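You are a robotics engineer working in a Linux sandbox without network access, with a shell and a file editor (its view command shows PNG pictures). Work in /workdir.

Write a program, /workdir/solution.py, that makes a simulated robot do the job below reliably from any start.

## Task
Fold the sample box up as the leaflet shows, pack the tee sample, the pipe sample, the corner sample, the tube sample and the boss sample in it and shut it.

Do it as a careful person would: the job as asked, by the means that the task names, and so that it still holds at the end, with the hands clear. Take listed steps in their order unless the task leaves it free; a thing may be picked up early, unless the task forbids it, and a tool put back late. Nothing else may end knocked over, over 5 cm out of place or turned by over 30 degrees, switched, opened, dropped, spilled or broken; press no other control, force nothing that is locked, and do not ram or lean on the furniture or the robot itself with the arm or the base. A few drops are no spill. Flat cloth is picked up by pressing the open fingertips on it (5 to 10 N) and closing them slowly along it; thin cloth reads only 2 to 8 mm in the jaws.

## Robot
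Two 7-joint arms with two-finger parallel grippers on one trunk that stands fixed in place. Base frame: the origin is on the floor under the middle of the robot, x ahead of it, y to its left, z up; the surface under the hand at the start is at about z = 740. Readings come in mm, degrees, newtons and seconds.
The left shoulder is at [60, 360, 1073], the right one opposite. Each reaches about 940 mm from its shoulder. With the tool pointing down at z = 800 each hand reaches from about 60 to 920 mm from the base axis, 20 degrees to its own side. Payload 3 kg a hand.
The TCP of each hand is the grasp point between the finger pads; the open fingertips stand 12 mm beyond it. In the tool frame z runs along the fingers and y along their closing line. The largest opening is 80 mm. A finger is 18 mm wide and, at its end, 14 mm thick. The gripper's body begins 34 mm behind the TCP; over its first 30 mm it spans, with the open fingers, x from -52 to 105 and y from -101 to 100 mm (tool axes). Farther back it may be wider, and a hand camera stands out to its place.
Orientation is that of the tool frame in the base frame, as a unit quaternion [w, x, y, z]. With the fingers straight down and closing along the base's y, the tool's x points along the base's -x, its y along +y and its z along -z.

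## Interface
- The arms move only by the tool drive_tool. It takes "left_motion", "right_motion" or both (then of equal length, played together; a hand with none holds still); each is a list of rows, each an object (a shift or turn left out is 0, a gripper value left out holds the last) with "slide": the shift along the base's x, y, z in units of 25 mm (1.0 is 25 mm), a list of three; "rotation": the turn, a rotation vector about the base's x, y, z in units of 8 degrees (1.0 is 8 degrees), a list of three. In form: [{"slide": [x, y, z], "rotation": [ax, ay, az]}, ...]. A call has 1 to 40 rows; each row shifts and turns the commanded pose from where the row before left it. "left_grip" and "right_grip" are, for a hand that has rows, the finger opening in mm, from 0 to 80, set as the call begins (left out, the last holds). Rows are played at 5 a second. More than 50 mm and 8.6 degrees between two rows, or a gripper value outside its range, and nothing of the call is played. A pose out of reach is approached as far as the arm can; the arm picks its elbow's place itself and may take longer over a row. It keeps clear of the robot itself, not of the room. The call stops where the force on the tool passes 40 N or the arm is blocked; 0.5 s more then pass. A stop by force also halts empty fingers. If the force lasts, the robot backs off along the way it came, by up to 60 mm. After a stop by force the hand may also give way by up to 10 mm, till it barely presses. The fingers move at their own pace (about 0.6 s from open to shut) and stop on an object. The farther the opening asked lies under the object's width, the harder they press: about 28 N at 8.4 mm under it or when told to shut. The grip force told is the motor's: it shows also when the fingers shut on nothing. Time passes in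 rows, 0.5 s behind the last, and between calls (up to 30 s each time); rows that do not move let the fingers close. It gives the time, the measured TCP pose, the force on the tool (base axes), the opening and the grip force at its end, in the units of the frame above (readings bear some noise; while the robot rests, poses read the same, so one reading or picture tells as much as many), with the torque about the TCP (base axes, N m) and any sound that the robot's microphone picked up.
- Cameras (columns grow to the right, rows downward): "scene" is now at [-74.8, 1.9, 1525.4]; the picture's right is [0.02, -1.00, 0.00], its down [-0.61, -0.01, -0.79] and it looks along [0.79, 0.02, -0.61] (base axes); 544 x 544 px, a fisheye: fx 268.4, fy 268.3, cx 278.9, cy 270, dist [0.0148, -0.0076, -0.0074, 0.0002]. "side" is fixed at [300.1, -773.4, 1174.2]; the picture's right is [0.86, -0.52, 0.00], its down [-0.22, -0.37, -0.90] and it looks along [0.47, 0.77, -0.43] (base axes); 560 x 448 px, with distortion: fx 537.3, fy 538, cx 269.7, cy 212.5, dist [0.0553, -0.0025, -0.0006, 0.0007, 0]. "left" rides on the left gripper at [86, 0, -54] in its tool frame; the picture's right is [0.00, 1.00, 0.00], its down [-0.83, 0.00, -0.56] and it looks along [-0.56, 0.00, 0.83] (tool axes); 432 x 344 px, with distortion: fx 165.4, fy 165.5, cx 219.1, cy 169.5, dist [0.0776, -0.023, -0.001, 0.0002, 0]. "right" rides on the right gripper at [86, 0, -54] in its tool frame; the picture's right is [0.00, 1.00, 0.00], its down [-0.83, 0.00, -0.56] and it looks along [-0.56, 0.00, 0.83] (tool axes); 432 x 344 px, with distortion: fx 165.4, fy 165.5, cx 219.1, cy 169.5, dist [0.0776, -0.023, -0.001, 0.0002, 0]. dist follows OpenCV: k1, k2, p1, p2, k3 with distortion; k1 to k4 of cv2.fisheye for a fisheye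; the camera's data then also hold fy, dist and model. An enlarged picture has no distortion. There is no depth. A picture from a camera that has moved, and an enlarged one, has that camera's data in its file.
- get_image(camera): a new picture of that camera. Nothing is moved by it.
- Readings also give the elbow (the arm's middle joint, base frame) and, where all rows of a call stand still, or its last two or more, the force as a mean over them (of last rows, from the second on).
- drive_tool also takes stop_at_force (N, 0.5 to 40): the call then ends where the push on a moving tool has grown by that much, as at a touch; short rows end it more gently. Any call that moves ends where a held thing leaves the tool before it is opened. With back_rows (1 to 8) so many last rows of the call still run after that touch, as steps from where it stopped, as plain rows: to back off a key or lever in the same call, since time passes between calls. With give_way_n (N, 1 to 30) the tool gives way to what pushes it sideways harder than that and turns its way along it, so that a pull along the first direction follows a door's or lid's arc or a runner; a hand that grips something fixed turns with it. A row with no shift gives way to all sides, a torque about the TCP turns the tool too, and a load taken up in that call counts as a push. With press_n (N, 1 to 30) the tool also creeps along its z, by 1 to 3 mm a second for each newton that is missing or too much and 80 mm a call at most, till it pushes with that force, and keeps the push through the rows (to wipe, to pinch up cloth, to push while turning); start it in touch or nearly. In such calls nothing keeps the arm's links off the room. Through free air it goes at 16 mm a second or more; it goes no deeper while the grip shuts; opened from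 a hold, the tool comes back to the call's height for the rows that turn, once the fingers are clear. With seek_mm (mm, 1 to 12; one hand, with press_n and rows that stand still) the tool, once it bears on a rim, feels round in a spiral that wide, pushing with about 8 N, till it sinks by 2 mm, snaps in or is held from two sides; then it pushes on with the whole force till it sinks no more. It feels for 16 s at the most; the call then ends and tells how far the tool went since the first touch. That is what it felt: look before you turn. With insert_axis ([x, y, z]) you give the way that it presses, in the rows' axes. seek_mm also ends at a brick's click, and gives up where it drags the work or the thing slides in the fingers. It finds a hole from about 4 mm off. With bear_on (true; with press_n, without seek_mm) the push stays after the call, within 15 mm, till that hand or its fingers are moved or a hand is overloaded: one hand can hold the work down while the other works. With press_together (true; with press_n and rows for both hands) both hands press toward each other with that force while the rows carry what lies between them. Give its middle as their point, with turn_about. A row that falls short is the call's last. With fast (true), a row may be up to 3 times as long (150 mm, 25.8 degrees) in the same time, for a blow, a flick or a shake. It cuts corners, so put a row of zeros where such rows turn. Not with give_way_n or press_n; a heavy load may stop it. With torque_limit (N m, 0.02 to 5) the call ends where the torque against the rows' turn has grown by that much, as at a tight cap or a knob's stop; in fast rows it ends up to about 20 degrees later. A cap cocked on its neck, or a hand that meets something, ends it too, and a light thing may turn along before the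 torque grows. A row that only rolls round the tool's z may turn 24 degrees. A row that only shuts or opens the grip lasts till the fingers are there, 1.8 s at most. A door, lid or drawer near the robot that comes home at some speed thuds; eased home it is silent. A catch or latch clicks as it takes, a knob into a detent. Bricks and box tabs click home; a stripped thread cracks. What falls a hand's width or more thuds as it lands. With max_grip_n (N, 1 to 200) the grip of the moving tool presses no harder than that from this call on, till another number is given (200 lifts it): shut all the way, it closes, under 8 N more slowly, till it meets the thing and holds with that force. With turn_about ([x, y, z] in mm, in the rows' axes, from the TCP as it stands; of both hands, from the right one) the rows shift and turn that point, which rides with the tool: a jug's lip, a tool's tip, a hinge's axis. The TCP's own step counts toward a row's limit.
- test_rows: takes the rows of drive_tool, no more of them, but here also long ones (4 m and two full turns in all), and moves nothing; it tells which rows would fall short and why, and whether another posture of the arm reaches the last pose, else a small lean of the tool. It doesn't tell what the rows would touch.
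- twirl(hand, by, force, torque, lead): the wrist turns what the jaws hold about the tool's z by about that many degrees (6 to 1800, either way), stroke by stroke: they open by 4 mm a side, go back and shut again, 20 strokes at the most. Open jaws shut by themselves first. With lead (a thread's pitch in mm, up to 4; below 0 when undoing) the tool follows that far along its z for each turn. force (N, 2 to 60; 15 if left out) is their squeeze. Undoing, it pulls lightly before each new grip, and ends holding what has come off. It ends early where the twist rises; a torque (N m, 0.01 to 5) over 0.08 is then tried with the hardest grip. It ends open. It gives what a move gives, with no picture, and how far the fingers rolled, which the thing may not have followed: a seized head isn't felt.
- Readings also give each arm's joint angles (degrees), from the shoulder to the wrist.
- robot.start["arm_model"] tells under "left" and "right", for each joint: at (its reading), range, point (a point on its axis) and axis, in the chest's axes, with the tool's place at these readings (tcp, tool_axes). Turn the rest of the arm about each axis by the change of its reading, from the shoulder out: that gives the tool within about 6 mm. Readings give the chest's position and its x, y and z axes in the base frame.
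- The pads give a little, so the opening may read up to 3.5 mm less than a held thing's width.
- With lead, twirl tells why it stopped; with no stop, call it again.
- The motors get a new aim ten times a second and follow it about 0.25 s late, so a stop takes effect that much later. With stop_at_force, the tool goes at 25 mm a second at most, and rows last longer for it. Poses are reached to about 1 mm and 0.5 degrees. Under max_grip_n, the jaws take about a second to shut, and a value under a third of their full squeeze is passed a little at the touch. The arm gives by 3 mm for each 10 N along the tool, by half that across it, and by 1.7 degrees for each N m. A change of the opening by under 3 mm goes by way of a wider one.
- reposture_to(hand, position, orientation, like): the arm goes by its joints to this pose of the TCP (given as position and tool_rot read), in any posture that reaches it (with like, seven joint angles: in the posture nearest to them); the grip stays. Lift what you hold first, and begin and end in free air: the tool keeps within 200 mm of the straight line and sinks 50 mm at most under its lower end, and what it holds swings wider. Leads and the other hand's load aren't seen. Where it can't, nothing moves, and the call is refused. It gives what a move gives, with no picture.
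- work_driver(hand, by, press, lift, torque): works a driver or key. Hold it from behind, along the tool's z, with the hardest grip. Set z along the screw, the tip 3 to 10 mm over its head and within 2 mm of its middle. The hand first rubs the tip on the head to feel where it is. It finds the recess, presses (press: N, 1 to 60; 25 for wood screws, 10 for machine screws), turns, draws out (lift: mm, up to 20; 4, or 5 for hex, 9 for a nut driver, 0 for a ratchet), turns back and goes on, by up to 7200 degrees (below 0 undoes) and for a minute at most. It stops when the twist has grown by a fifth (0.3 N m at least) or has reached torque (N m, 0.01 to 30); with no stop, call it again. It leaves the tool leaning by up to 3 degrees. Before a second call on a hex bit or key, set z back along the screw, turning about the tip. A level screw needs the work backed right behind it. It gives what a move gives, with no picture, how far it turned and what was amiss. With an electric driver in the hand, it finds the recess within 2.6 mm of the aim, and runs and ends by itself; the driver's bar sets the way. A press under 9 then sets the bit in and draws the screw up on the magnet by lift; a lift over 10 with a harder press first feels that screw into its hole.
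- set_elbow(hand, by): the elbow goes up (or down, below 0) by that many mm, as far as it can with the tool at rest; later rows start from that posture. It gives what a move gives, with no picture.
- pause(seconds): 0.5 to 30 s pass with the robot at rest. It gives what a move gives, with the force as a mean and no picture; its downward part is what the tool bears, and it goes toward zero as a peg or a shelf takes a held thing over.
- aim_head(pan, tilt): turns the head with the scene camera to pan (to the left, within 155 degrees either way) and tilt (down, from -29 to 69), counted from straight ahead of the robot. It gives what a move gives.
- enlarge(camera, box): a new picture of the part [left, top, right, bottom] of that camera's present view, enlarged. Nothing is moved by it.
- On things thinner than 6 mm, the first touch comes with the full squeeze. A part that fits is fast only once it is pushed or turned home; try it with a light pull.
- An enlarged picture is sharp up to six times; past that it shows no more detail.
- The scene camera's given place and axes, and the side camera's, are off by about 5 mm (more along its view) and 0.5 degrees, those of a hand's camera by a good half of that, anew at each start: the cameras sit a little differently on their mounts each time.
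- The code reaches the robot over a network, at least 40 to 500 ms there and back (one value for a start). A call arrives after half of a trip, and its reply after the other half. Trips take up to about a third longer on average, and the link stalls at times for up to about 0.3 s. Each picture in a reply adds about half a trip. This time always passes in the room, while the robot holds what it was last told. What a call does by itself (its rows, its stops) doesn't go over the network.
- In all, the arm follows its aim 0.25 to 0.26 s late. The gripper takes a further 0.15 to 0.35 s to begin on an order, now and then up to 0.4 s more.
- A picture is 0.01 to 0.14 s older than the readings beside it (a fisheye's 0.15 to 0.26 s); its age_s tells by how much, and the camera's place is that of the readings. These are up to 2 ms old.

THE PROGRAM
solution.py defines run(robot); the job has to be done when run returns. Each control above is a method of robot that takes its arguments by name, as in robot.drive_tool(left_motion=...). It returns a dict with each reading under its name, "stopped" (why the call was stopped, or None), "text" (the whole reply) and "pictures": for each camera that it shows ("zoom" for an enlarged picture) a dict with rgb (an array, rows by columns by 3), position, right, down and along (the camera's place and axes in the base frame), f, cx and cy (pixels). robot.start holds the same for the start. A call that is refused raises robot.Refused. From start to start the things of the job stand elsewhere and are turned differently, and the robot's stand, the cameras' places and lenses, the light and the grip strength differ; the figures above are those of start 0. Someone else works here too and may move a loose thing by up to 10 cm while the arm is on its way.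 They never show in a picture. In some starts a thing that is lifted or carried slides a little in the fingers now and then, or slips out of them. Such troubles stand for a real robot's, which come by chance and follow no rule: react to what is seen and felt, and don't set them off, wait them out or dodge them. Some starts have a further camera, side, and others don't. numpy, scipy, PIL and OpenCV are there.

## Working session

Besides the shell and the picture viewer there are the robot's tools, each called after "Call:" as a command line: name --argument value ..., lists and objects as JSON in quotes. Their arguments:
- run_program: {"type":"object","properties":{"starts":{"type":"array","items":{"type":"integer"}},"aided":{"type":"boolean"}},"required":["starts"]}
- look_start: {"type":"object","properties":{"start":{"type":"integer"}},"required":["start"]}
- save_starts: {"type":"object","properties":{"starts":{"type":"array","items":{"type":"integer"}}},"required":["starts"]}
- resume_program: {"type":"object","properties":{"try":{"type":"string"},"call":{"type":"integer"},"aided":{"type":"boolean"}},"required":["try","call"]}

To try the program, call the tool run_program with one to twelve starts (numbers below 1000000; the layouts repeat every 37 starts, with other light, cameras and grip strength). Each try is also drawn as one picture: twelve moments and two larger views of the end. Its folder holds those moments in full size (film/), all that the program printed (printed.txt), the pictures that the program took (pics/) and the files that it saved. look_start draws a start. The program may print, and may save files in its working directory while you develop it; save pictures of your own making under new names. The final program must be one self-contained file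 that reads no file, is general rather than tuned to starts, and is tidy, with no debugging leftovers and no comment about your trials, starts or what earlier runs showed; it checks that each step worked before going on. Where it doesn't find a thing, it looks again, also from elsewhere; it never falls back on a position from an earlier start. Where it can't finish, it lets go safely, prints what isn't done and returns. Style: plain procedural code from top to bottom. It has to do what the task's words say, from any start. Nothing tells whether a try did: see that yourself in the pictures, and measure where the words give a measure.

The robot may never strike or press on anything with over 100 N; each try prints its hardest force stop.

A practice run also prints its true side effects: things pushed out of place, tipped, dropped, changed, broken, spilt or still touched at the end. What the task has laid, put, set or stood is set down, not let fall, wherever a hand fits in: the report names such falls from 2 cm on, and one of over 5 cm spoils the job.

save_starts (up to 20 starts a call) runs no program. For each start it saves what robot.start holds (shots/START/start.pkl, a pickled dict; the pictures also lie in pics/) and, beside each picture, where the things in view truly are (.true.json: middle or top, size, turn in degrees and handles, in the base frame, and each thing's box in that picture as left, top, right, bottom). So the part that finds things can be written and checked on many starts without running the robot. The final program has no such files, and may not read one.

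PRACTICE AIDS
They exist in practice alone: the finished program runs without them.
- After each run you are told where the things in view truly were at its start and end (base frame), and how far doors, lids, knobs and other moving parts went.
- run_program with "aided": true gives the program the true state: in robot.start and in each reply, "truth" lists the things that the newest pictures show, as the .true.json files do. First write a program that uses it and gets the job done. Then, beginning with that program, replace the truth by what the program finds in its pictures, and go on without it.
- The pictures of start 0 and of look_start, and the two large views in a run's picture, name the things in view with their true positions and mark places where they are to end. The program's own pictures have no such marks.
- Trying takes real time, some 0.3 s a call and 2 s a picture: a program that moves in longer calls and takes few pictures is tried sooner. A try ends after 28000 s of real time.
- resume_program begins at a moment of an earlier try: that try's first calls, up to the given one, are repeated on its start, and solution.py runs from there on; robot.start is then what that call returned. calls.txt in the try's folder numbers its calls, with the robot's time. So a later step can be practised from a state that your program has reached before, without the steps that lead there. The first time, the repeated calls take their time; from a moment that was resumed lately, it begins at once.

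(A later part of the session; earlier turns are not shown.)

View /workdir/pics/s.png

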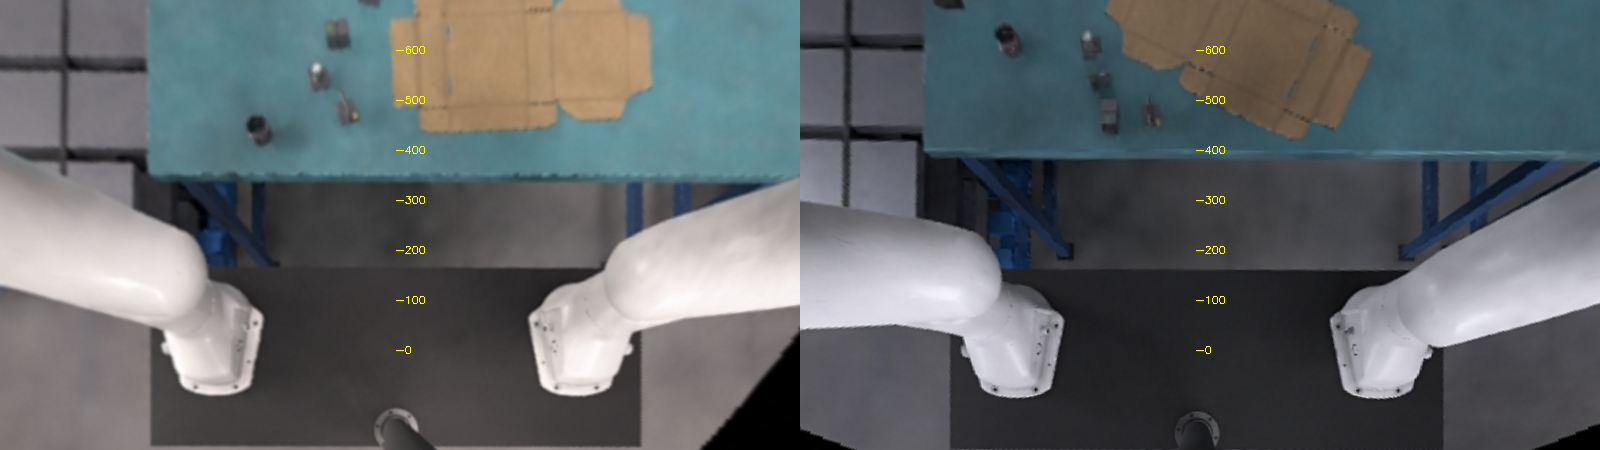

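```bash
cd /workdir && ls && ls src dev && wc -l src/* && cat src/10_model.py src/20_vision.py
```

```text
__pycache__
dev
last.sh
layouts.pkl
mk.sh
old
pics
runs
sheet.py
shots
solution.py
src
start0
t1.py
t2.py
t3.py
t4.py
t5.py
t7.py
dev:
e1.py
e10.py
e11.py
e12.py
e13.py
e2.py
e3.py
e4.py
e5.py
e6.py
e7.py
e8.py
e9.py
edges.py
lib.py
steps.py
steps_042.py

src:
10_model.py
20_vision.py
40_motion.py
50_look.py
60_fold.py
   90 src/10_model.py
  161 src/20_vision.py
  154 src/40_motion.py
   72 src/50_look.py
  329 src/60_fold.py
  806 total
"""Fold the sample box up, pack the five samples in it and shut it.

Box frame: origin on the bench under the middle of the box's base, y toward the front wall, z up.
The box is worked with its y along the robot's y, so that its -x side is the near one.
A hand pose is [x, y, z of the fingertips, heading of the tool's x, lean toward x, lean toward y].
"""
from types import SimpleNamespace

import cv2
import numpy as np
from scipy.ndimage import gaussian_filter1d, map_coordinates
from scipy.spatial.transform import Rotation

BENCH = 740.0
CARD = 3.0
SHOULDER = {'left': np.array([60.0, 360.0]), 'right': np.array([60.0, -360.0])}
S = SimpleNamespace()  # what is known of the robot and the scene


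class Trouble(Exception):
    """A step did not go as planned."""


def sin(a):
    return np.sin(np.radians(a))


def cos(a):
    return np.cos(np.radians(a))


def turn(v, a):
    return np.array([cos(a) * v[0] - sin(a) * v[1], sin(a) * v[0] + cos(a) * v[1]])


def wrap(a, middle=0.0, period=360.0):
    return middle + (a - middle + period / 2) % period - period / 2


# ---------------------------------------------------------------- the blank

def both_halves(half):
    return half + [(-x, y) for x, y in half[::-1]]


# name: (the panel it hangs on, a point of its crease, the way it points when flat, its outline)
PANELS = {
    'base': (None, (0, 0), (0, 1), both_halves([(91.5, 81.5), (91.5, -81.5)])),
    'front': ('base', (0, 81.5), (0, 1), both_halves([(93, 81.5), (93, 132.6)])),
    'rim': ('front', (0, 132.6), (0, 1), both_halves([(89, 132.6), (89, 139.3)])),
    'inner': ('rim', (0, 139.3), (0, 1), both_halves([(89, 139.3), (86, 188.5), (67, 188.5), (66, 191.5),
                                                      (35, 191.5), (34, 188.5)])),
    'back': ('base', (0, -81.5), (0, -1), both_halves([(91.5, -81.5), (91.5, -132.6)])),
    'lid': ('back', (0, -132.6), (0, -1), both_halves([(86.8, -132.6), (86.8, -285.6)])),
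    'flap': ('lid', (0, -285.6), (0, -1), both_halves([(82, -285.6), (70, -328.5)])),
}
for sign, name in ((-1, 'near'), (1, 'far')):
    for part, parent, crease, way, outline in (
            ('side', 'base', (91.5, 0), (1, 0), [(91.5, -78.2), (143, -78.2), (143, 78.2), (91.5, 78.2)]),
            ('front ear', name + ' side', (0, 78.2), (0, 1),
             [(94.5, 78.2), (141, 78.2), (141, 117), (131, 138.5), (94.5, 138.5)]),
            ('back ear', name + ' side', (0, -78.2), (0, -1),
             [(94.5, -78.2), (141, -78.2), (141, -117), (131, -137), (94.5, -137)]),
            ('wing', 'lid', (86.8, 0), (1, 0), [(86.8, -139), (95, -140.5), (104, -146), (113, -156), (130, -186),
                                                (130, -263), (86.8, -278)])):
        PANELS[f'{name} {part}'] = (parent, (sign * crease[0], crease[1]), (sign * way[0], way[1]),
                                    [(sign * x, y) for x, y in outline])


def edge_points(outline):
    corners = np.array(outline, float)
    runs = [np.linspace(a, b, int(np.linalg.norm(b - a) / 4) + 1, endpoint=False)
            for a, b in zip(corners, np.roll(corners, -1, axis=0))]
    ring = np.concatenate(runs)
    return np.array([np.column_stack([ring, np.full(len(ring), z)]) for z in (0, CARD)])


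RINGS = {name: edge_points(panel[3]) for name, panel in PANELS.items()}


def shape(pose, folds):
    """For each panel, points round both of its faces, in the base frame."""
    frames = {None: (Rotation.from_euler('z', pose[2], degrees=True).as_matrix(), np.array([*pose[:2], BENCH]))}
    for name, (parent, crease, way, _) in PANELS.items():
        axes, origin = frames[parent]
        pivot = np.array([*crease, CARD / 2])
        fold = Rotation.from_rotvec(np.array([way[1], -way[0], 0]) * folds.get(name, 0), degrees=True).as_matrix()
        frames[name] = axes @ fold, origin + axes @ (pivot - fold @ pivot)
    return [RINGS[name] @ frames[name][0].T + frames[name][1] for name in PANELS]


# ---------------------------------------------------------------- seeing the box

def project(pic, points):
    """Where base-frame points lie in a picture."""
    d = np.asarray(points, float) - pic['position']
    x, y, z = d @ pic['right'], d @ pic['down'], d @ pic['along']
    k = pic.get('dist', np.zeros(5))
    if pic.get('model') == 'fisheye':
        r = np.maximum(np.hypot(x, y), 1e-9)
        t = np.arctan2(r, z)
        gain = t * np.polyval([*k[3::-1], 1], t * t) / r
        u, v = x * gain, y * gain
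    else:
        x, y = x / np.maximum(z, 5), y / np.maximum(z, 5)
        r2 = np.minimum(x * x + y * y, 3)
        gain = np.polyval([k[4], k[1], k[0], 1], r2)
        u = x * gain + 2 * k[2] * x * y + k[3] * (r2 + 2 * x * x)
        v = y * gain + 2 * k[3] * x * y + k[2] * (r2 + 2 * y * y)
    return np.stack([pic['f'] * u + pic['cx'], pic.get('fy', pic['f']) * v + pic['cy']], axis=-1)


def remounted(pic, error):
    """The picture with its camera shifted (mm) and turned (degrees) in the camera's own axes."""
    axes = np.column_stack([pic['right'], pic['down'], pic['along']])
    turned = axes @ Rotation.from_rotvec(error[3:], degrees=True).as_matrix()
    return dict(pic, position=pic['position'] + axes @ error[:3],
                right=turned[:, 0], down=turned[:, 1], along=turned[:, 2])


def sample_at(image, uv):
    return map_coordinates(image, [uv[..., 1], uv[..., 0]], order=1, cval=0)


def with_colours(pic):
    """Adds 'warm' (red less blue), and 'card' and 'bench' as 0 or 1, to a picture."""
    r, g, b = cv2.GaussianBlur(pic['rgb'].astype(np.float32), (0, 0), 0.7).transpose(2, 0, 1)
    total = r + g + b + 10
    warmth, green = (r - b) / total, (g - r) / total
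    bench = (green > 0.06) & ((b - g) / total < 0.09)
    brown = (warmth > 0.11) & (total > 120)
    limit = 0.11
    if bench.any() and brown.any():
        limit = 0.75 * np.median(warmth[brown]) + 0.25 * np.median(warmth[bench])
    return dict(pic, warm=r - b, card=(warmth > limit).astype(np.float32), bench=bench.astype(np.float32))


def fill(size, rings):
    """The outline of plates, each given as the picture points round its two faces."""
    mask = np.zeros(size, np.uint8)
    for ring in rings:
        cv2.fillConvexPoly(mask, cv2.convexHull(np.round(ring.reshape(-1, 2) * 8).astype(np.int32)), 1, shift=3)
    return mask.astype(np.float32)


def silhouette(pic, pose, folds):
    return fill(pic['card'].shape, [project(pic, ring) for ring in shape(pose, folds)])


def find_edges(pic, pose, folds, span):
    """For the model's points on its silhouette: their numbers, normals and where the card ends near them."""
    rings = [project(pic, ring) for ring in shape(pose, folds)]
    mask = fill(pic['card'].shape, rings)
    uv = np.concatenate([ring.reshape(-1, 2) for ring in rings])
    along = np.concatenate([(np.roll(ring, -1, 1) - np.roll(ring, 1, 1)).reshape(-1, 2) for ring in rings])
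    normal = along[:, ::-1] * [1, -1] / np.maximum(np.linalg.norm(along, axis=1), 1e-6)[:, None]
    normal *= np.sign(sample_at(mask, uv - 3 * normal) - sample_at(mask, uv + 3 * normal))[:, None]
    in_view = np.all((uv > 6) & (uv < np.array(mask.shape[::-1]) - 7), axis=1)
    outer = (sample_at(mask, uv + 1.6 * normal) < 0.3) & (sample_at(mask, uv + 4 * normal) < 0.1)
    which = np.flatnonzero(in_view & outer & (sample_at(mask, uv - 2.5 * normal) > 0.9))
    uv, normal = uv[which], normal[which]
    steps = np.arange(-span - 2, span + 2.1, 0.25)
    line = uv[:, None] + steps[:, None] * normal[:, None]
    drop = -gaussian_filter1d(sample_at(pic['warm'], line), 2, order=1, axis=1)[:, 8:-8]
    card = sample_at(pic['card'], line)
    drop *= (card[:, :-16] > 0.5) & (card[:, 16:] < 0.5)
    best = steps[8:-8][drop.argmax(axis=1)]
    seen = drop.max(axis=1) > 1.5
    return which[seen], normal[seen], (uv + best[:, None] * normal)[seen], len(which)


def fit(pics, pose, folds, loose=(), calibrate=False):
    """Fits the box's pose, the loose folds and, if asked, the camera's mount to the card's edges.

    Gives the pose, the folds, the mount's error and the share of the silhouette that agrees.
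    """
    def unpack(p):
        return p[:3], {**folds, **dict(zip(loose, p[9:]))}, p[3:9]

    def offsets(p, edges):
        pose, folds, error = unpack(p)
        points = np.concatenate([ring.reshape(-1, 3) for ring in shape(pose, folds)])
        return np.concatenate([((project(remounted(pic, error), points[which]) - at) * normal).sum(axis=1)
                               for pic, (which, normal, at, _) in zip(pics, edges)])

    start = np.array([*pose, *np.zeros(6), *[folds.get(name, 0) for name in loose]], float)
    doubt = np.array([30, 30, 10, *[3 * calibrate + 1e-4] * 3, *[0.3 * calibrate + 1e-4] * 3, *[3] * len(loose)])
    p = start.copy()
    for span in (14, 10, 7, 4, 3, 2, 2):
        pose, now, error = unpack(p)
        edges = [find_edges(remounted(pic, error), pose, now, span) for pic in pics]
        miss = offsets(p, edges)
        slope = np.column_stack([(offsets(p + step, edges) - miss) / 0.01 for step in np.eye(len(p)) * 0.01])
        change = np.zeros(len(p))
        for _ in range(5):
            weight = 0.5 / (1 + ((miss + slope @ change) / (span / 3)) ** 2) ** 2
            change = -np.linalg.solve(slope.T * weight @ slope + np.diag(doubt ** -2),
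                                      slope.T @ (weight * miss) + (p - start) / doubt ** 2)
        p += change
    return *unpack(p), np.sum(np.abs(offsets(p, edges)) < 1.2) / max(1, sum(edge[3] for edge in edges))


def mismatch(pic, pose, folds):
    """The share of the silhouette's area by which the model and the picture's card differ."""
    mask = silhouette(pic, pose, folds)
    near = fill(mask.shape, [project(pic, in_base(pose, [(x, y, 0) for x in np.linspace(-170, 170, 9)
                                                        for y in np.linspace(-340, 210, 9)]))])
    return ((mask * pic['bench']).sum() + ((1 - mask) * near * pic['card']).sum()) / max(1, mask.sum())


def in_base(pose, points):
    x, y, z = np.array(points, float).T
    return np.column_stack([turn((x, y), pose[2]).T + pose[:2], z + BENCH])


def from_above(pic, image, xs, ys, height=0.0):
    """An image as seen on a level grid; rows run along x."""
    x, y = np.meshgrid(xs, ys, indexing='ij')
    uv = project(pic, np.stack([x, y, np.full_like(x, BENCH + height)], axis=-1)).astype(np.float32)
    return cv2.remap(image, uv[..., 0], uv[..., 1], cv2.INTER_LINEAR)


def search_box(pic, folds, guess, yaws):
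    """The pose at which the box's silhouette best covers card in a picture of the whole bench."""
    xs, ys = np.arange(0, 1300, 4.0), np.arange(-900, 700, 4.0)
    evidence = from_above(pic, pic['card'] - pic['bench'], xs, ys)
    best = (-np.inf, None)
    for yaw in yaws:
        rings = []
        for ring in shape([*guess, yaw], folds):
            ray = ring - pic['position']
            shadow = pic['position'] + ray * (BENCH - pic['position'][2]) / ray[..., 2:]
            rings.append((shadow[..., 1::-1] - guess[::-1]) / 4 + 90)
        mask = fill((181, 181), rings)
        score = cv2.matchTemplate(evidence, 2 * mask - cv2.dilate(mask, np.ones((11, 11))), cv2.TM_CCORR)
        i, j = np.unravel_index(score.argmax(), score.shape)
        if score[i, j] / mask.sum() > best[0]:
            best = score[i, j] / mask.sum(), np.array([xs[i + 90], ys[j + 90], wrap(yaw)])
    if best[0] < 0.5:
        raise Trouble('the box is not to be seen')
    return best[1]


def bench_edge(pic, xs, ys):
    """The x at which the bench begins, between the given y."""
    bench, card = (from_above(pic, pic[key], xs, ys) > 0.5 for key in ('bench', 'card'))
    begins = (np.cumsum(2 * bench - 1, axis=0) + 1e-3 * np.arange(len(xs))[:, None]).argmin(axis=0)
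    plain = (begins > 2) & (begins < len(xs) - 8)
    plain &= ~np.array([card[max(0, k - 6):k + 3, j].any() for j, k in enumerate(begins)])
    return xs[begins[plain]] + (xs[1] - xs[0]) / 2
```

```bash
cd /workdir && cat src/40_motion.py src/50_look.py
```

```text
# ---------------------------------------------------------------- moving the hands

def tool_frame(pose):
    lean = Rotation.from_rotvec([-pose[5], pose[4], 0], degrees=True)
    axes = (lean * Rotation.from_euler('z', pose[3], degrees=True)).as_matrix() @ np.diag([1.0, -1, -1])
    return np.array(pose[:3]) - 12 * axes[:, 2], axes


def measured(hand):
    w, x, y, z = S.reply[hand + '_tool_rot']
    axes = Rotation.from_quat([x, y, z, w]).as_matrix()
    slant = np.hypot(*axes[:2, 2])
    lean = -axes[:2, 2] * np.degrees(np.arctan2(slant, -axes[2, 2])) / max(slant, 1e-9)
    ahead = Rotation.from_rotvec([lean[1], -lean[0], 0], degrees=True).apply(axes[:, 0])
    heading = wrap(np.degrees(np.arctan2(ahead[1], ahead[0])), S.aim[hand][3])
    return np.array([*(S.reply[hand + '_position'] + 12 * axes[:, 2]), heading, *lean])


def force(hand):
    return np.array(S.reply[hand + '_force'], float)


def width(hand):
    return S.reply[hand + '_gripper_width']


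def rows_through(poses):
    frames = [tool_frame(pose) for pose in poses]
    return [{'slide': ((b[0] - a[0]) / 25).tolist(),
             'rotation': (Rotation.from_matrix(b[1] @ a[1].T).as_rotvec(degrees=True) / 8).tolist()}
            for a, b in zip(frames, frames[1:])]


def move(paths, mm=40.0, deg=8.0, grips=None, hold=0, may_stop=False, **options):
    """Moves hands through their lists of poses, together, at mm and deg a row, and rests for hold rows."""
    for hand in paths:
        if np.linalg.norm(force(hand)) < 2.5 and np.linalg.norm((measured(hand) - S.aim[hand])[:3]) > 2:
            S.aim[hand] = measured(hand)
    tracks = {hand: [S.aim[hand]] for hand in paths}
    legs = max(len(path) for path in paths.values())
    for leg in range(legs):
        ways = {hand: path[min(leg, len(path) - 1)] - tracks[hand][-1] for hand, path in paths.items()}
        length = max(np.linalg.norm(way[:3]) + 0.21 * np.hypot(*way[4:]) for way in ways.values())
        count = int(np.ceil(max(0.5, length / mm, *[np.linalg.norm(way[3:]) / deg for way in ways.values()]) - 1e-6))
        shares = [k / count for k in range(1, count)]
        if leg == legs - 1 and length / count > 10:
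            shares += [1 - rest / count for rest in (0.45, 0.18, 0.05)]
        for hand, way in ways.items():
            tracks[hand] += [tracks[hand][-1] + way * share for share in shares + [1]]
    rows = {hand: rows_through(track + track[-1:] * hold) for hand, track in tracks.items()}
    for first in range(0, max(map(len, rows.values())), 40):
        S.reply = S.robot.drive_tool(**{hand + '_motion': rows[hand][first:first + 40] for hand in paths},
                                     **{hand + '_grip': float(grip) for hand, grip in (grips or {}).items()},
                                     **options)
        S.clicks += S.reply['text'].partition('heard:')[2].count('click')
        if S.reply['stopped']:
            break
    for hand in S.aim:
        off = np.linalg.norm((measured(hand) - S.aim[hand])[:3])
        if hand in paths:
            S.aim[hand] = measured(hand) if S.reply['stopped'] or 'press_n' in options else tracks[hand][-1]
        elif S.reply['stopped'] and np.linalg.norm(force(hand)) < 10 and off > 5:
            S.aim[hand] = measured(hand)
    if S.reply['stopped'] and not may_stop:
        raise Trouble(S.reply['stopped'])
    for hand in paths:
        if np.linalg.norm((measured(hand) - S.aim[hand])[:3]) > 8 + np.linalg.norm(force(hand)):
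            S.aim[hand] = measured(hand)
            raise Trouble(f'the {hand} hand fell short')


def go(hand, *path, grip=None, **options):
    move({hand: path}, grips=None if grip is None else {hand: grip}, **options)


def at(x, y, z, heading, lean_x=0.0, lean_y=0.0):
    """A hand pose given in the box's frame."""
    yaw = S.frame[2]
    return np.array([*(S.frame[:2] + turn((x, y), yaw)), BENCH + z, heading + yaw, *turn((lean_x, lean_y), yaw)])


def above(pose, z):
    return np.array([*pose[:2], BENCH + z, *pose[3:]])


def rise(hand, z=100.0, **options):
    go(hand, above(S.aim[hand], max(z, S.aim[hand][2] - BENCH)), **options)


def travel(hand, pose, z=100.0, **options):
    """Goes to a pose by way of a height that clears the box and the samples."""
    path = [above(S.aim[hand], z)] if S.aim[hand][2] < BENCH + z - 5 else []
    path += [above(pose, z)] if pose[2] < BENCH + z - 5 else []
    go(hand, *path, pose, **options)


def park(hand, side=330.0, z=160.0):
    """Takes a hand out of the way, to its own side of the box."""
    sign = 1 if hand == 'left' else -1
    pose = np.array([min(S.box[0], 520), np.clip(S.box[1] + sign * side, -560, 560), BENCH + z, 180 - 90 * sign, 0, 0])
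    if np.abs(pose - S.aim[hand]).max() > 25:
        travel(hand, pose, min(z, 120))


def pinch(hand, pose, least, most):
    """Shuts the jaws at a pose and checks that they hold something of the right thickness."""
    go(hand, pose, grip=0, hold=4)
    if width(hand) > most:
        go(hand, pose, hold=3)
    if not least < width(hand) < most:
        raise Trouble(f'the {hand} jaws read {width(hand)} mm')


def release(hand, opening):
    go(hand, S.aim[hand], grip=opening, hold=3)


def hover(hand, x, y, heading, lean_x, lean_y):
    """Brings the shut fingertips to just over the flat card."""
    along, across = turn((lean_x, lean_y), -heading)
    pose = at(x, y, 6.3 + 7 * abs(sin(along)) + 12 * abs(sin(across)), heading, lean_x, lean_y)
    travel(hand, above(pose, 90), grip=0)
    go(hand, pose, hold=1)


def bear(hand, newtons):
    """Presses the card down from hover(); the push stays till the hand moves."""
    go(hand, S.aim[hand] - [0, 0, 5, 0, 0, 0], mm=1, hold=2, may_stop=True)
    for _ in range(6):
        missing = newtons - force(hand)[2]
        if missing < 3:
            return
        go(hand, S.aim[hand] - [0, 0, missing / 2.9, 0, 0, 0], mm=1.5, hold=2, may_stop=True)
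    raise Trouble(f'the {hand} hand finds nothing to hold down')


def let_go():
    """Sets down what is carried, opens what pinches and lifts both hands clear."""
    if S.carried is not None and width('left') > 2:
        try:
            travel('left', above(S.carried, 30), 76, mm=20)
            go('left', S.carried, mm=3, stop_at_force=6, may_stop=True)
        except (Trouble, S.robot.Refused):
            pass
    S.carried = None
    for hand in sorted(S.aim, key=lambda hand: -S.aim[hand][2]):
        try:
            if 1.2 < width(hand) < 60:
                go(hand, measured(hand), grip=width(hand) + 14, hold=3, may_stop=True, max_grip_n=200)
            rise(hand, 130, mm=15, may_stop=True)
        except (Trouble, S.robot.Refused):
            pass


# ---------------------------------------------------------------- looking

def picture(camera):
    S.reply = S.robot.get_image(camera=camera)
    return with_colours(remounted(S.reply['pictures'][camera], S.mount[camera]))


def close_up(camera, whole, points):
    """An enlarged picture of the part of a camera's view that holds these points."""
    uv = np.clip(project(whole, points), 0, whole['rgb'].shape[1::-1])
    S.reply = S.robot.enlarge(camera=camera, box=[int(v) for v in (*uv.min(axis=0), *uv.max(axis=0))])
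    return with_colours(remounted(S.reply['pictures']['zoom'], S.mount[camera]))


def overview():
    """The bench as the head sees it, with the hands out of the way."""
    side = np.array([330, 540, BENCH + 260, 90, 0, 0.0])
    for hand in S.aim:
        if S.aim[hand][2] < BENCH + 95:
            rise(hand)
    move({'left': [side], 'right': [side * [1, -1, 1, 3, 1, 1]]})
    return picture('scene')


def look_from(point, heading=270.0, height=165.0):
    travel('right', np.array([*point, BENCH + height, heading, 0, 0]), hold=1)
    return picture('right')


def survey():
    """Finds the blank and the bench's edge, and where the right hand's camera sits on its mount."""
    scene = overview()
    pose = search_box(scene, S.folds, S.box[:2], np.arange(0, 360, 4))
    seen_from_head = pose = fit([scene], pose, S.folds)[0]
    edges = bench_edge(scene, np.arange(200, 700, 4.0), np.arange(-450, 250, 10.0))
    if len(edges) < 10:
        raise Trouble('the edge of the bench is not to be seen')
    S.edge = np.median(edges)
    middle = pose[:2] + turn((0, -65), pose[2])
    pics = [look_from(middle + turn((aside, 0), heading), heading, height)
            for heading, aside, height in ((270, 90, 165), (270, -70, 165), (190, 20, 130), (125, 40, 165))]
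    pose, _, error, share = fit(pics, pose, S.folds, calibrate=True)
    if share < 0.5:
        raise Trouble('the blank is not seen well')
    S.mount['right'] = S.mount['right'] + error
    S.head_error = seen_from_head[:2] - pose[:2]
    S.box = S.frame = pose
    pic = look_from((S.edge + 70, pose[1] - 30))
    edges = bench_edge(pic, S.edge + np.arange(-40, 40, 1.0), pose[1] + np.arange(-170, 330, 4.0))
    S.edge = np.median(edges) if len(edges) > 10 else S.edge - S.head_error[0]
    S.surveyed = True


def locate(*loose, focus=0.0):
    """Measures the box's pose and the loose folds with the right hand's camera, over box y = focus."""
    if S.aim['left'][1] < S.box[1] + focus + 260:
        park('left')
    for attempt in range(3):
        pic = look_from(S.box[:2] + turn((0, focus), S.box[2]) - [0, 15], height=165 + 30 * attempt)
        pose, folds = fit([pic], S.box, S.folds)[0], dict(S.folds)
        for name in loose:
            folds[name] = min(range(0, 111, 5), key=lambda angle: mismatch(pic, pose, {**folds, name: angle})
                              + 1e-5 * abs(angle - S.folds.get(name, 0)))
        upright = [name for name in folds if folds[name] > 10 and name.endswith(('side', 'wing', 'flap'))]
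        pose, folds, _, share = fit([pic], pose, folds, upright)
        if share > 0.4 and mismatch(pic, pose, folds) < 0.04:
            S.box, S.frame, S.folds = pose, pose, folds
            return
        S.box = search_box(overview(), S.folds, S.box[:2], S.box[2] + np.arange(-120, 121, 4)) - [*S.head_error, 0]
    raise Trouble('the box does not look as it should')
```

```bash
cd /workdir && cat src/60_fold.py
```

```text
# ---------------------------------------------------------------- folding

def pushing(angle, length, depth, lean, half=9.0, lead=1.5):
    """Where fingertips stand (outward and up from a crease) to hold a panel at an angle.

    They lean outward, reach depth past the panel's edge and are 2 * half thick; lead is their give.
    """
    along, behind = np.array([cos(angle), sin(angle)]), np.array([sin(angle), -cos(angle)])
    shaft, face = np.array([sin(lean), cos(lean)]), np.array([-cos(lean), sin(lean)])
    if angle + lean < 90:
        return length * along + 1.5 * behind - depth * shaft - (half - lead) * face
    corner = (length - depth + np.interp(angle + lean, [165, 195], [0, 14])) * along + (1.5 - lead) * behind
    return corner - half * face + behind * max(0, 2 * half * (behind @ face))


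def fold_over(hand, crease, way, length, heading, last, aside=0.0, holder=None, dwell=25):
    """Folds a panel that points the given way to its last angle, far enough for the card's spring.

    With a holder still to press, the panel hangs over the bench's edge; else it is lifted a little already.
    """
    out, across = turn((1, 0), way), turn((0, 1), way)
    first, depth = (0, 22) if holder else (20, 7)

    def pose(u, z, lean):
        return at(*(crease + u * out), 1.5 + z, heading, *(lean * out + aside * across))

    def holding(angle, lead=1.5, back=0.0):
        lean = np.interp(angle, [70, 140], [18, 32])
        reach = np.interp(angle, [0, 30] if holder else [30, 60], [depth, 11])
        u, z = pushing(angle, length, reach, lean, lead=lead)
        return pose(u + back, z, lean)

    go(hand, above(holding(first, 0, 10), 45), holding(first, 0, 10), grip=0, hold=1)
    if holder:
        bear(holder, 26)
    go(hand, holding(first, 0), *[holding(angle) for angle in range(first + 4, 91, 5)], mm=8)
    go(hand, *[holding(angle) for angle in [*range(95, last, 5), last]], mm=14, hold=dwell)
    go(hand, *[holding(angle, 0) for angle in range(last, 89, -10)], holding(80, 0, 10), pose(40, 80, 12), mm=15)


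def lift_edge(crease, way, length, heading, aside, last):
    """Lifts a panel off the bench with the back of the right fingers, while the left hand holds the card."""
    out, across = turn((1, 0), way), turn((0, 1), way)
    low = 7 * abs(sin(aside))

    def pose(u, z):
        return at(*(crease + (u + 12.5) * out), z + low, heading, *(aside * across))

    go('right', pose(length + 7, 100), pose(length + 4, 3.5), grip=0, hold=1)
    for _ in range(3):
        go('right', pose(length + 4, 3.5), hold=8, press_n=4, may_stop=True)
        if not S.reply['stopped']:
            break
    z = measured('right')[2] - BENCH - low
    S.aim['right'] = pose(length + 4, z)
    bear('left', 29)
    go('right', pose(length - 4, z), mm=1, hold=1, press_n=4)
    S.aim['right'] = pose(length - 4, -2)
    bite = 4 + np.clip((10 - turn(force('right'), -S.frame[2]) @ out) / 2.2, 0, 4)
    arc = [pose(length * cos(a) + 1.5 * sin(a) - np.interp(a, [16, 44], [bite, 3]), length * sin(a) - 1)
           for a in (6, 13, 20, 26, 32, 38, 44, 50, 55) if a <= last]
    go('right', pose(length - bite, -2), pose(length - bite, -2), *arc, mm=10)
    go('right', pose(length + 6, 45), pose(length + 8, 70), hold=1)
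    S.aim['right'] = measured('right')


def drag_to_edge():
    """Draws the flat blank toward the robot till its near side hangs over the bench's edge."""
    for _ in range(6):
        yaw = wrap(S.box[2], 0, 180)
        dx = S.edge + 111 * cos(yaw) - 14 * abs(sin(yaw)) - S.box[0]
        if dx > -7:
            return
        dy = np.clip(-200 - S.box[1], 0, -dx)
        hover('right', 0, -10, 180 - S.box[2], 0, 0)
        go('right', S.aim['right'], hold=5, press_n=12, may_stop=True)
        start = S.aim['right']
        go('right', start + [1.08 * dx, 1.08 * dy, 0, 0, 0, 0], mm=4, press_n=12, may_stop=True)
        S.box = S.box + [*(S.aim['right'] - start)[:2] * 0.9, 0]
        rise('right', 60)
        locate()
    raise Trouble('the blank does not slide')


def carry_box(hand, grasp, goal, lift):
    start, path = S.box, []
    for share in np.linspace(0, 1, 12)[1:]:
        S.frame = start + (goal - start) * share
        path.append(at(*grasp) + [0, 0, lift * (share < 1), 0, 0, 0])
    try:
        go(hand, *path, mm=15, deg=4, hold=2)
    finally:
        yaw = measured(hand)[3] - grasp[3]
        S.box = S.frame = np.array([*(measured(hand)[:2] - turn(grasp[:2], yaw)), wrap(yaw)])
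    release(hand, 30)
    rise(hand)


def settle(y, focus=0.0):
    """Puts the box square to the bench's edge, at this y, holding it by a standing wall."""
    for _ in range(5):
        swing = wrap(-S.box[2], 60)
        goal = np.array([S.edge + 100, y, S.box[2] + swing])
        if np.all(np.abs(goal - S.box) < [7, 15, 3]):
            return
        if abs(swing) > 115:
            goal = np.array([np.clip(500, S.edge + 110, S.edge + 145), y, S.box[2] + swing / 2])
        if S.folds.get('inner', 0) > 80 and np.hypot(*(at(0, 78, 0, 0)[:2] - SHOULDER['left'])) < 750:
            park('right')
            grasp = (0, 78.5, 22, 180)
            travel('left', at(*grasp), grip=30)
            pinch('left', at(*grasp), 6, 13)
            carry_box('left', grasp, goal, 1)
        else:
            sign = -1 if S.folds.get('near side', 0) > 60 else 1
            midway = (S.box[2] + goal[2]) / 2
            grasp = (sign * 93.5, -55, 32, wrap(90 + midway, 245, 180) - midway)
            travel('right', at(*grasp), grip=50, mm=30)
            pinch('right', at(*grasp), 1.2, 5)
            carry_box('right', grasp, goal, 8 if abs(swing) > 60 else 1)
        locate(focus=focus)
    raise Trouble('the box does not come to its place')


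def hook_side():
    """Folds up the side that hangs over the bench's edge."""
    S.frame = np.array([*S.box[:2], wrap(S.box[2], 0, 180)])
    hover('right', 38, -25, min(360, 380 - S.frame[2]), 9, -12)
    travel('left', at(-160, 120, 120, 180, -12, 8))
    fold_over('left', np.array([-91.5, 5]), 180, 51.5, 180, 148, -8, holder='right')


def first_side():
    drag_to_edge()
    hook_side()


def second_side():
    settle(FOLD_Y)
    if S.folds['near side'] < 76:
        hook_side()
        return
    travel('right', at(170, -60, 120, 270))
    hover('left', -38, 30, 180, -9, 12)
    lift_edge(np.array([91.5, 10]), 0, 51.5, 270, -14, 55)
    fold_over('right', np.array([91.5, -5]), 0, 51.5, 180, 148, -8)


def twist_ear(hand, name):
    """Pinches an ear and turns it in, past square, so that it springs back to square."""
    side, end = (1 if 'far' in name else -1), (1 if 'front' in name else -1)

    def pose(angle):
        way = 90 * end + side * end * angle
        return at(*(np.array([92 * side, 78.2 * end]) + turn((49, 0), way)), 34,
                  way if end > 0 else way + 270 + 90 * side)

    first = int(S.folds.get(name, 0))
    travel(hand, pose(first), grip=50, mm=30)
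    pinch(hand, pose(first), 1.2, 5)
    go(hand, *[pose(angle) for angle in [*range(first + 5, 155, 5), 155]], hold=25)
    if width(hand) < 1.2:
        raise Trouble('the ear slipped')
    go(hand, *[pose(angle) for angle in [*range(145, 92, -10), 92]])
    release(hand, 30)
    S.folds[name] = 90
    rise(hand)


def ears(end):
    settle(FOLD_Y)
    worker, holder = ('right', 'left') if end == 'back' else ('left', 'right')
    if end == 'back':
        hover(holder, 0, 170, 90, 0, 8)
    else:
        hover(holder, 0, -180, 270, 0, -15)
    bear(holder, 20)
    for name in (f'far {end} ear', f'near {end} ear'):
        if S.folds.get(name, 0) < 60:
            twist_ear(worker, name)
    rise(holder, 120)


def front_wall():
    """Raises the front wall and rolls its inner part over the ears till the tabs click in."""
    settle(FOLD_Y)

    def tipping(tilt):
        y, z = turn((35.5, 33), tilt)
        return at(92, y - 81.5, z, 270, 0, -18 - tilt)

    def raising(angle, tilt=0.0, lead=1.5, x=50.0):
        y, z = turn((163, 1.5), tilt)
        u, up = pushing(angle, 110, 14, 20, 12.5, lead)
        return at(x, y - 81.5 + u, z + up, 180, 0, 20)

    # The right hand tips the tray, so that a left finger gets under the front wall's end.
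    travel('right', tipping(0) + [3, 0, 0, 0, 0, 0], grip=50, mm=30)
    pinch('right', tipping(0), 1.2, 5)
    go('right', tipping(10), mm=4, deg=2, hold=1)
    travel('left', raising(10, 10, -18), grip=0, hold=1)
    go('left', *[raising(angle, 10, 3) for angle in (10, 13, 16, 20, 25, 30)], mm=5)
    tilts = (8, 6, 4, 2, 0, 0)
    move({'left': [raising(45 - 1.5 * tilt, tilt, 3) for tilt in tilts],
          'right': [tipping(tilt) for tilt in tilts[:-1]] + [tipping(0) - [0, 0, 4, 0, 0, 0]]}, mm=8)
    go('left', *[raising(a, x=np.interp(a, [50, 80], [50, 10])) for a in range(50, 91, 5)], mm=10, hold=15)
    go('left', *[raising(angle, 0, 0, 10) for angle in range(80, 44, -10)], raising(45, 0, -15, 10), mm=15, hold=1)
    roll_over()
    release('right', 30)
    go('right', at(92, -60, 100, 270, 0, -18))


def roll_over():
    half = 26

    def standing(angle, lead=1.5):
        u, z = pushing(angle, 107, 12, 8, 12.5 + half, lead)
        return at(0, 81.5 + u, 1.5 + z, 180, 0, 8)

    def levelling(angle):
        lean, rim = np.interp(angle, [130, 180], [8, 0]), (angle + 90) / 2
        u, z = pushing(angle, 49.2, 12, lean, 6.25)
        return at(0, 81.5 + 6.7 * cos(rim) + u + (half + 6.25) * cos(lean),
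                  52.6 + 6.7 * sin(rim) + z - (half + 6.25) * sin(lean), 180, 0, lean)

    def tucking(angle):
        r = np.interp(angle, [0, 60], [36, 40])
        return at(0, 75 - r * cos(angle) - 1.5 * sin(angle) + half, 53.5 - r * sin(angle), 180)

    # One finger of the open hand takes the wall over; the other comes to stand outside it.
    go('left', standing(45, -15) + [0, 10, 0, 0, 0, 0], mm=15)
    go('left', standing(45, -15), grip=2 * half, hold=3)
    go('left', *[standing(angle) for angle in range(45, 91, 5)], mm=12)
    go('left', *[levelling(angle) for angle in range(95, 176, 5)], mm=10)
    go('left', *[tucking(angle) for angle in range(5, 61, 5)], mm=5, hold=1)
    S.clicks = 0
    for _ in range(3):
        go('left', at(0, 78, 21, 180), at(0, 78, 23, 180), grip=0, mm=1.5, hold=4, may_stop=True, max_grip_n=200)
        if width('left') < 12:
            go('left', at(0, 78, 3, 180), mm=2, hold=3, may_stop=True, max_grip_n=10)
        squeezed = width('left')
        go('left', at(0, 78, 18, 180), grip=squeezed + 14, mm=4, hold=3, max_grip_n=200)
        if squeezed < 12 and S.clicks:
            S.folds.update(front=90, rim=79, inner=100)
            rise('left')
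            return
    raise Trouble('the tabs did not click in')


def crease_flap():
    """Creases the lid's flap only lightly: its spring is what keeps the lid shut."""
    settle(PACK_Y, -215)
    travel('right', at(0, -345, 110, 180))
    hover('left', 0, -172, 90, 0, 5)
    lift_edge(np.array([0, -285.6]), 270, 42.9, 180, 0, 44)
    fold_over('right', np.array([0, -285.6]), 270, 42.9, 270, 100, dwell=10)


def crease_far_wing():
    settle(PACK_Y, -215)
    travel('right', at(170, -260, 120, 270))
    hover('left', -38, -205, 180, -12, 0)
    lift_edge(np.array([86.8, -210]), 0, 43.2, 270, -14, 55)
    fold_over('right', np.array([86.8, -215]), 0, 43.2, 180, 166)


def crease_near_wing():
    settle(PACK_Y, -215)
    hover('right', 30, -205, 360, 12, 0)
    travel('left', at(-160, -100, 120, 180, -12, 0))
    fold_over('left', np.array([-86.8, -205]), 180, 43.2, 180, 162, holder='right')


def shut_lid():
    """Raises the back wall, lowers the lid with its wings inside and tucks the flap in."""
    def lifting(angle):
        y, z = turn((150, 22), angle)
        return at(86.8, -81.5 - y, 1.5 + z, 270, 0, angle - 10)

    def raising(angle, lead=2.0):
        lean = np.interp(angle, [20, 90], [25, 30])
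        u, z = pushing(angle, 205.5, depth, lean, 12.5, lead)
        return at(0, -81.5 - u, 1.5 + z, 180, 0, -lean)

    def lowering(angle, r, opening=80.0):
        corner = turn((r, 1.5), 90 - angle) + [-81.5, 52.6]
        return at(0, *(corner - turn((opening / 2 + 12.5 * (angle < 60), 0), 30)), 180, 0, -30)

    def tucking(angle, flap, r, back=0.0):
        corner = turn((153, 0), 90 - angle) + turn((r, 1.5 + back), 90 - angle - flap) + [-81.5, 52.6]
        return at(0, *(corner + turn((9, 0), -30)), 90, 0, 30)

    flat = S.folds.get('back', 0) < 30
    depth = 16 if flat else 34
    if flat:
        settle(PACK_Y, -215)
        travel('right', above(lifting(0), 100), grip=44)
        travel('left', at(0, 78.5, 22, 180), grip=30)
        pinch('left', at(0, 78.5, 22, 180), 6, 13)
        go('right', lifting(0), mm=20)
        pinch('right', lifting(0), 1.2, 5)
        S.folds['back'] = 10
        go('right', *[lifting(angle) for angle in range(5, 46, 5)], mm=15, hold=10)
        go('right', *[lifting(angle) for angle in range(40, 19, -5)], mm=15)
        release('right', 44)
        rise('right', 170)
    travel('right', raising(10, -22), 160, grip=0, hold=1)
    S.folds.update(back=50, lid=30)
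    go('right', *[raising(angle) for angle in range(10, 91, 5)], mm=20)
    if flat:
        release('left', 30)
    travel('left', at(0, 260, 130, 90, 0, 30), 80, grip=0 if not flat else None)
    go('right', *[lowering(angle, 154 - depth, 0) for angle in range(5, 41, 5)], mm=20)

    # The right hand opens: one finger presses the lid, the other backs the back wall.
    go('right', lowering(40, 154 - depth), grip=80, mm=20)
    go('right', *[lowering(*place) for place in ((45, 120), (50, 100), (55, 85), (59, 80), (62, 68), (68, 68))],
       mm=10, hold=1)
    go('left', tucking(68, 45, 30, 25), grip=0)
    go('left', *[tucking(68, flap, 30) for flap in (45, 60, 70, 80, 90, 100, 108)], mm=4, hold=1)
    stages = ((70, 105, 30), (72, 103, 28), (74, 101, 26), (77, 98, 22))
    move({'left': [tucking(*stage) for stage in stages], 'right': [lowering(stage[0], 68) for stage in stages]},
         mm=3, hold=1)
    go('left', tucking(77, 98, 22, 20), at(0, 260, 130, 90, 0, 30), mm=20)
    go('right', *[lowering(angle, 68) for angle in (80, 85, 90.5)], mm=2, hold=10)
    go('right', S.aim['right'] + [0, -4, 12, 0, 0, 0], mm=3)
    rise('right', 200)
```

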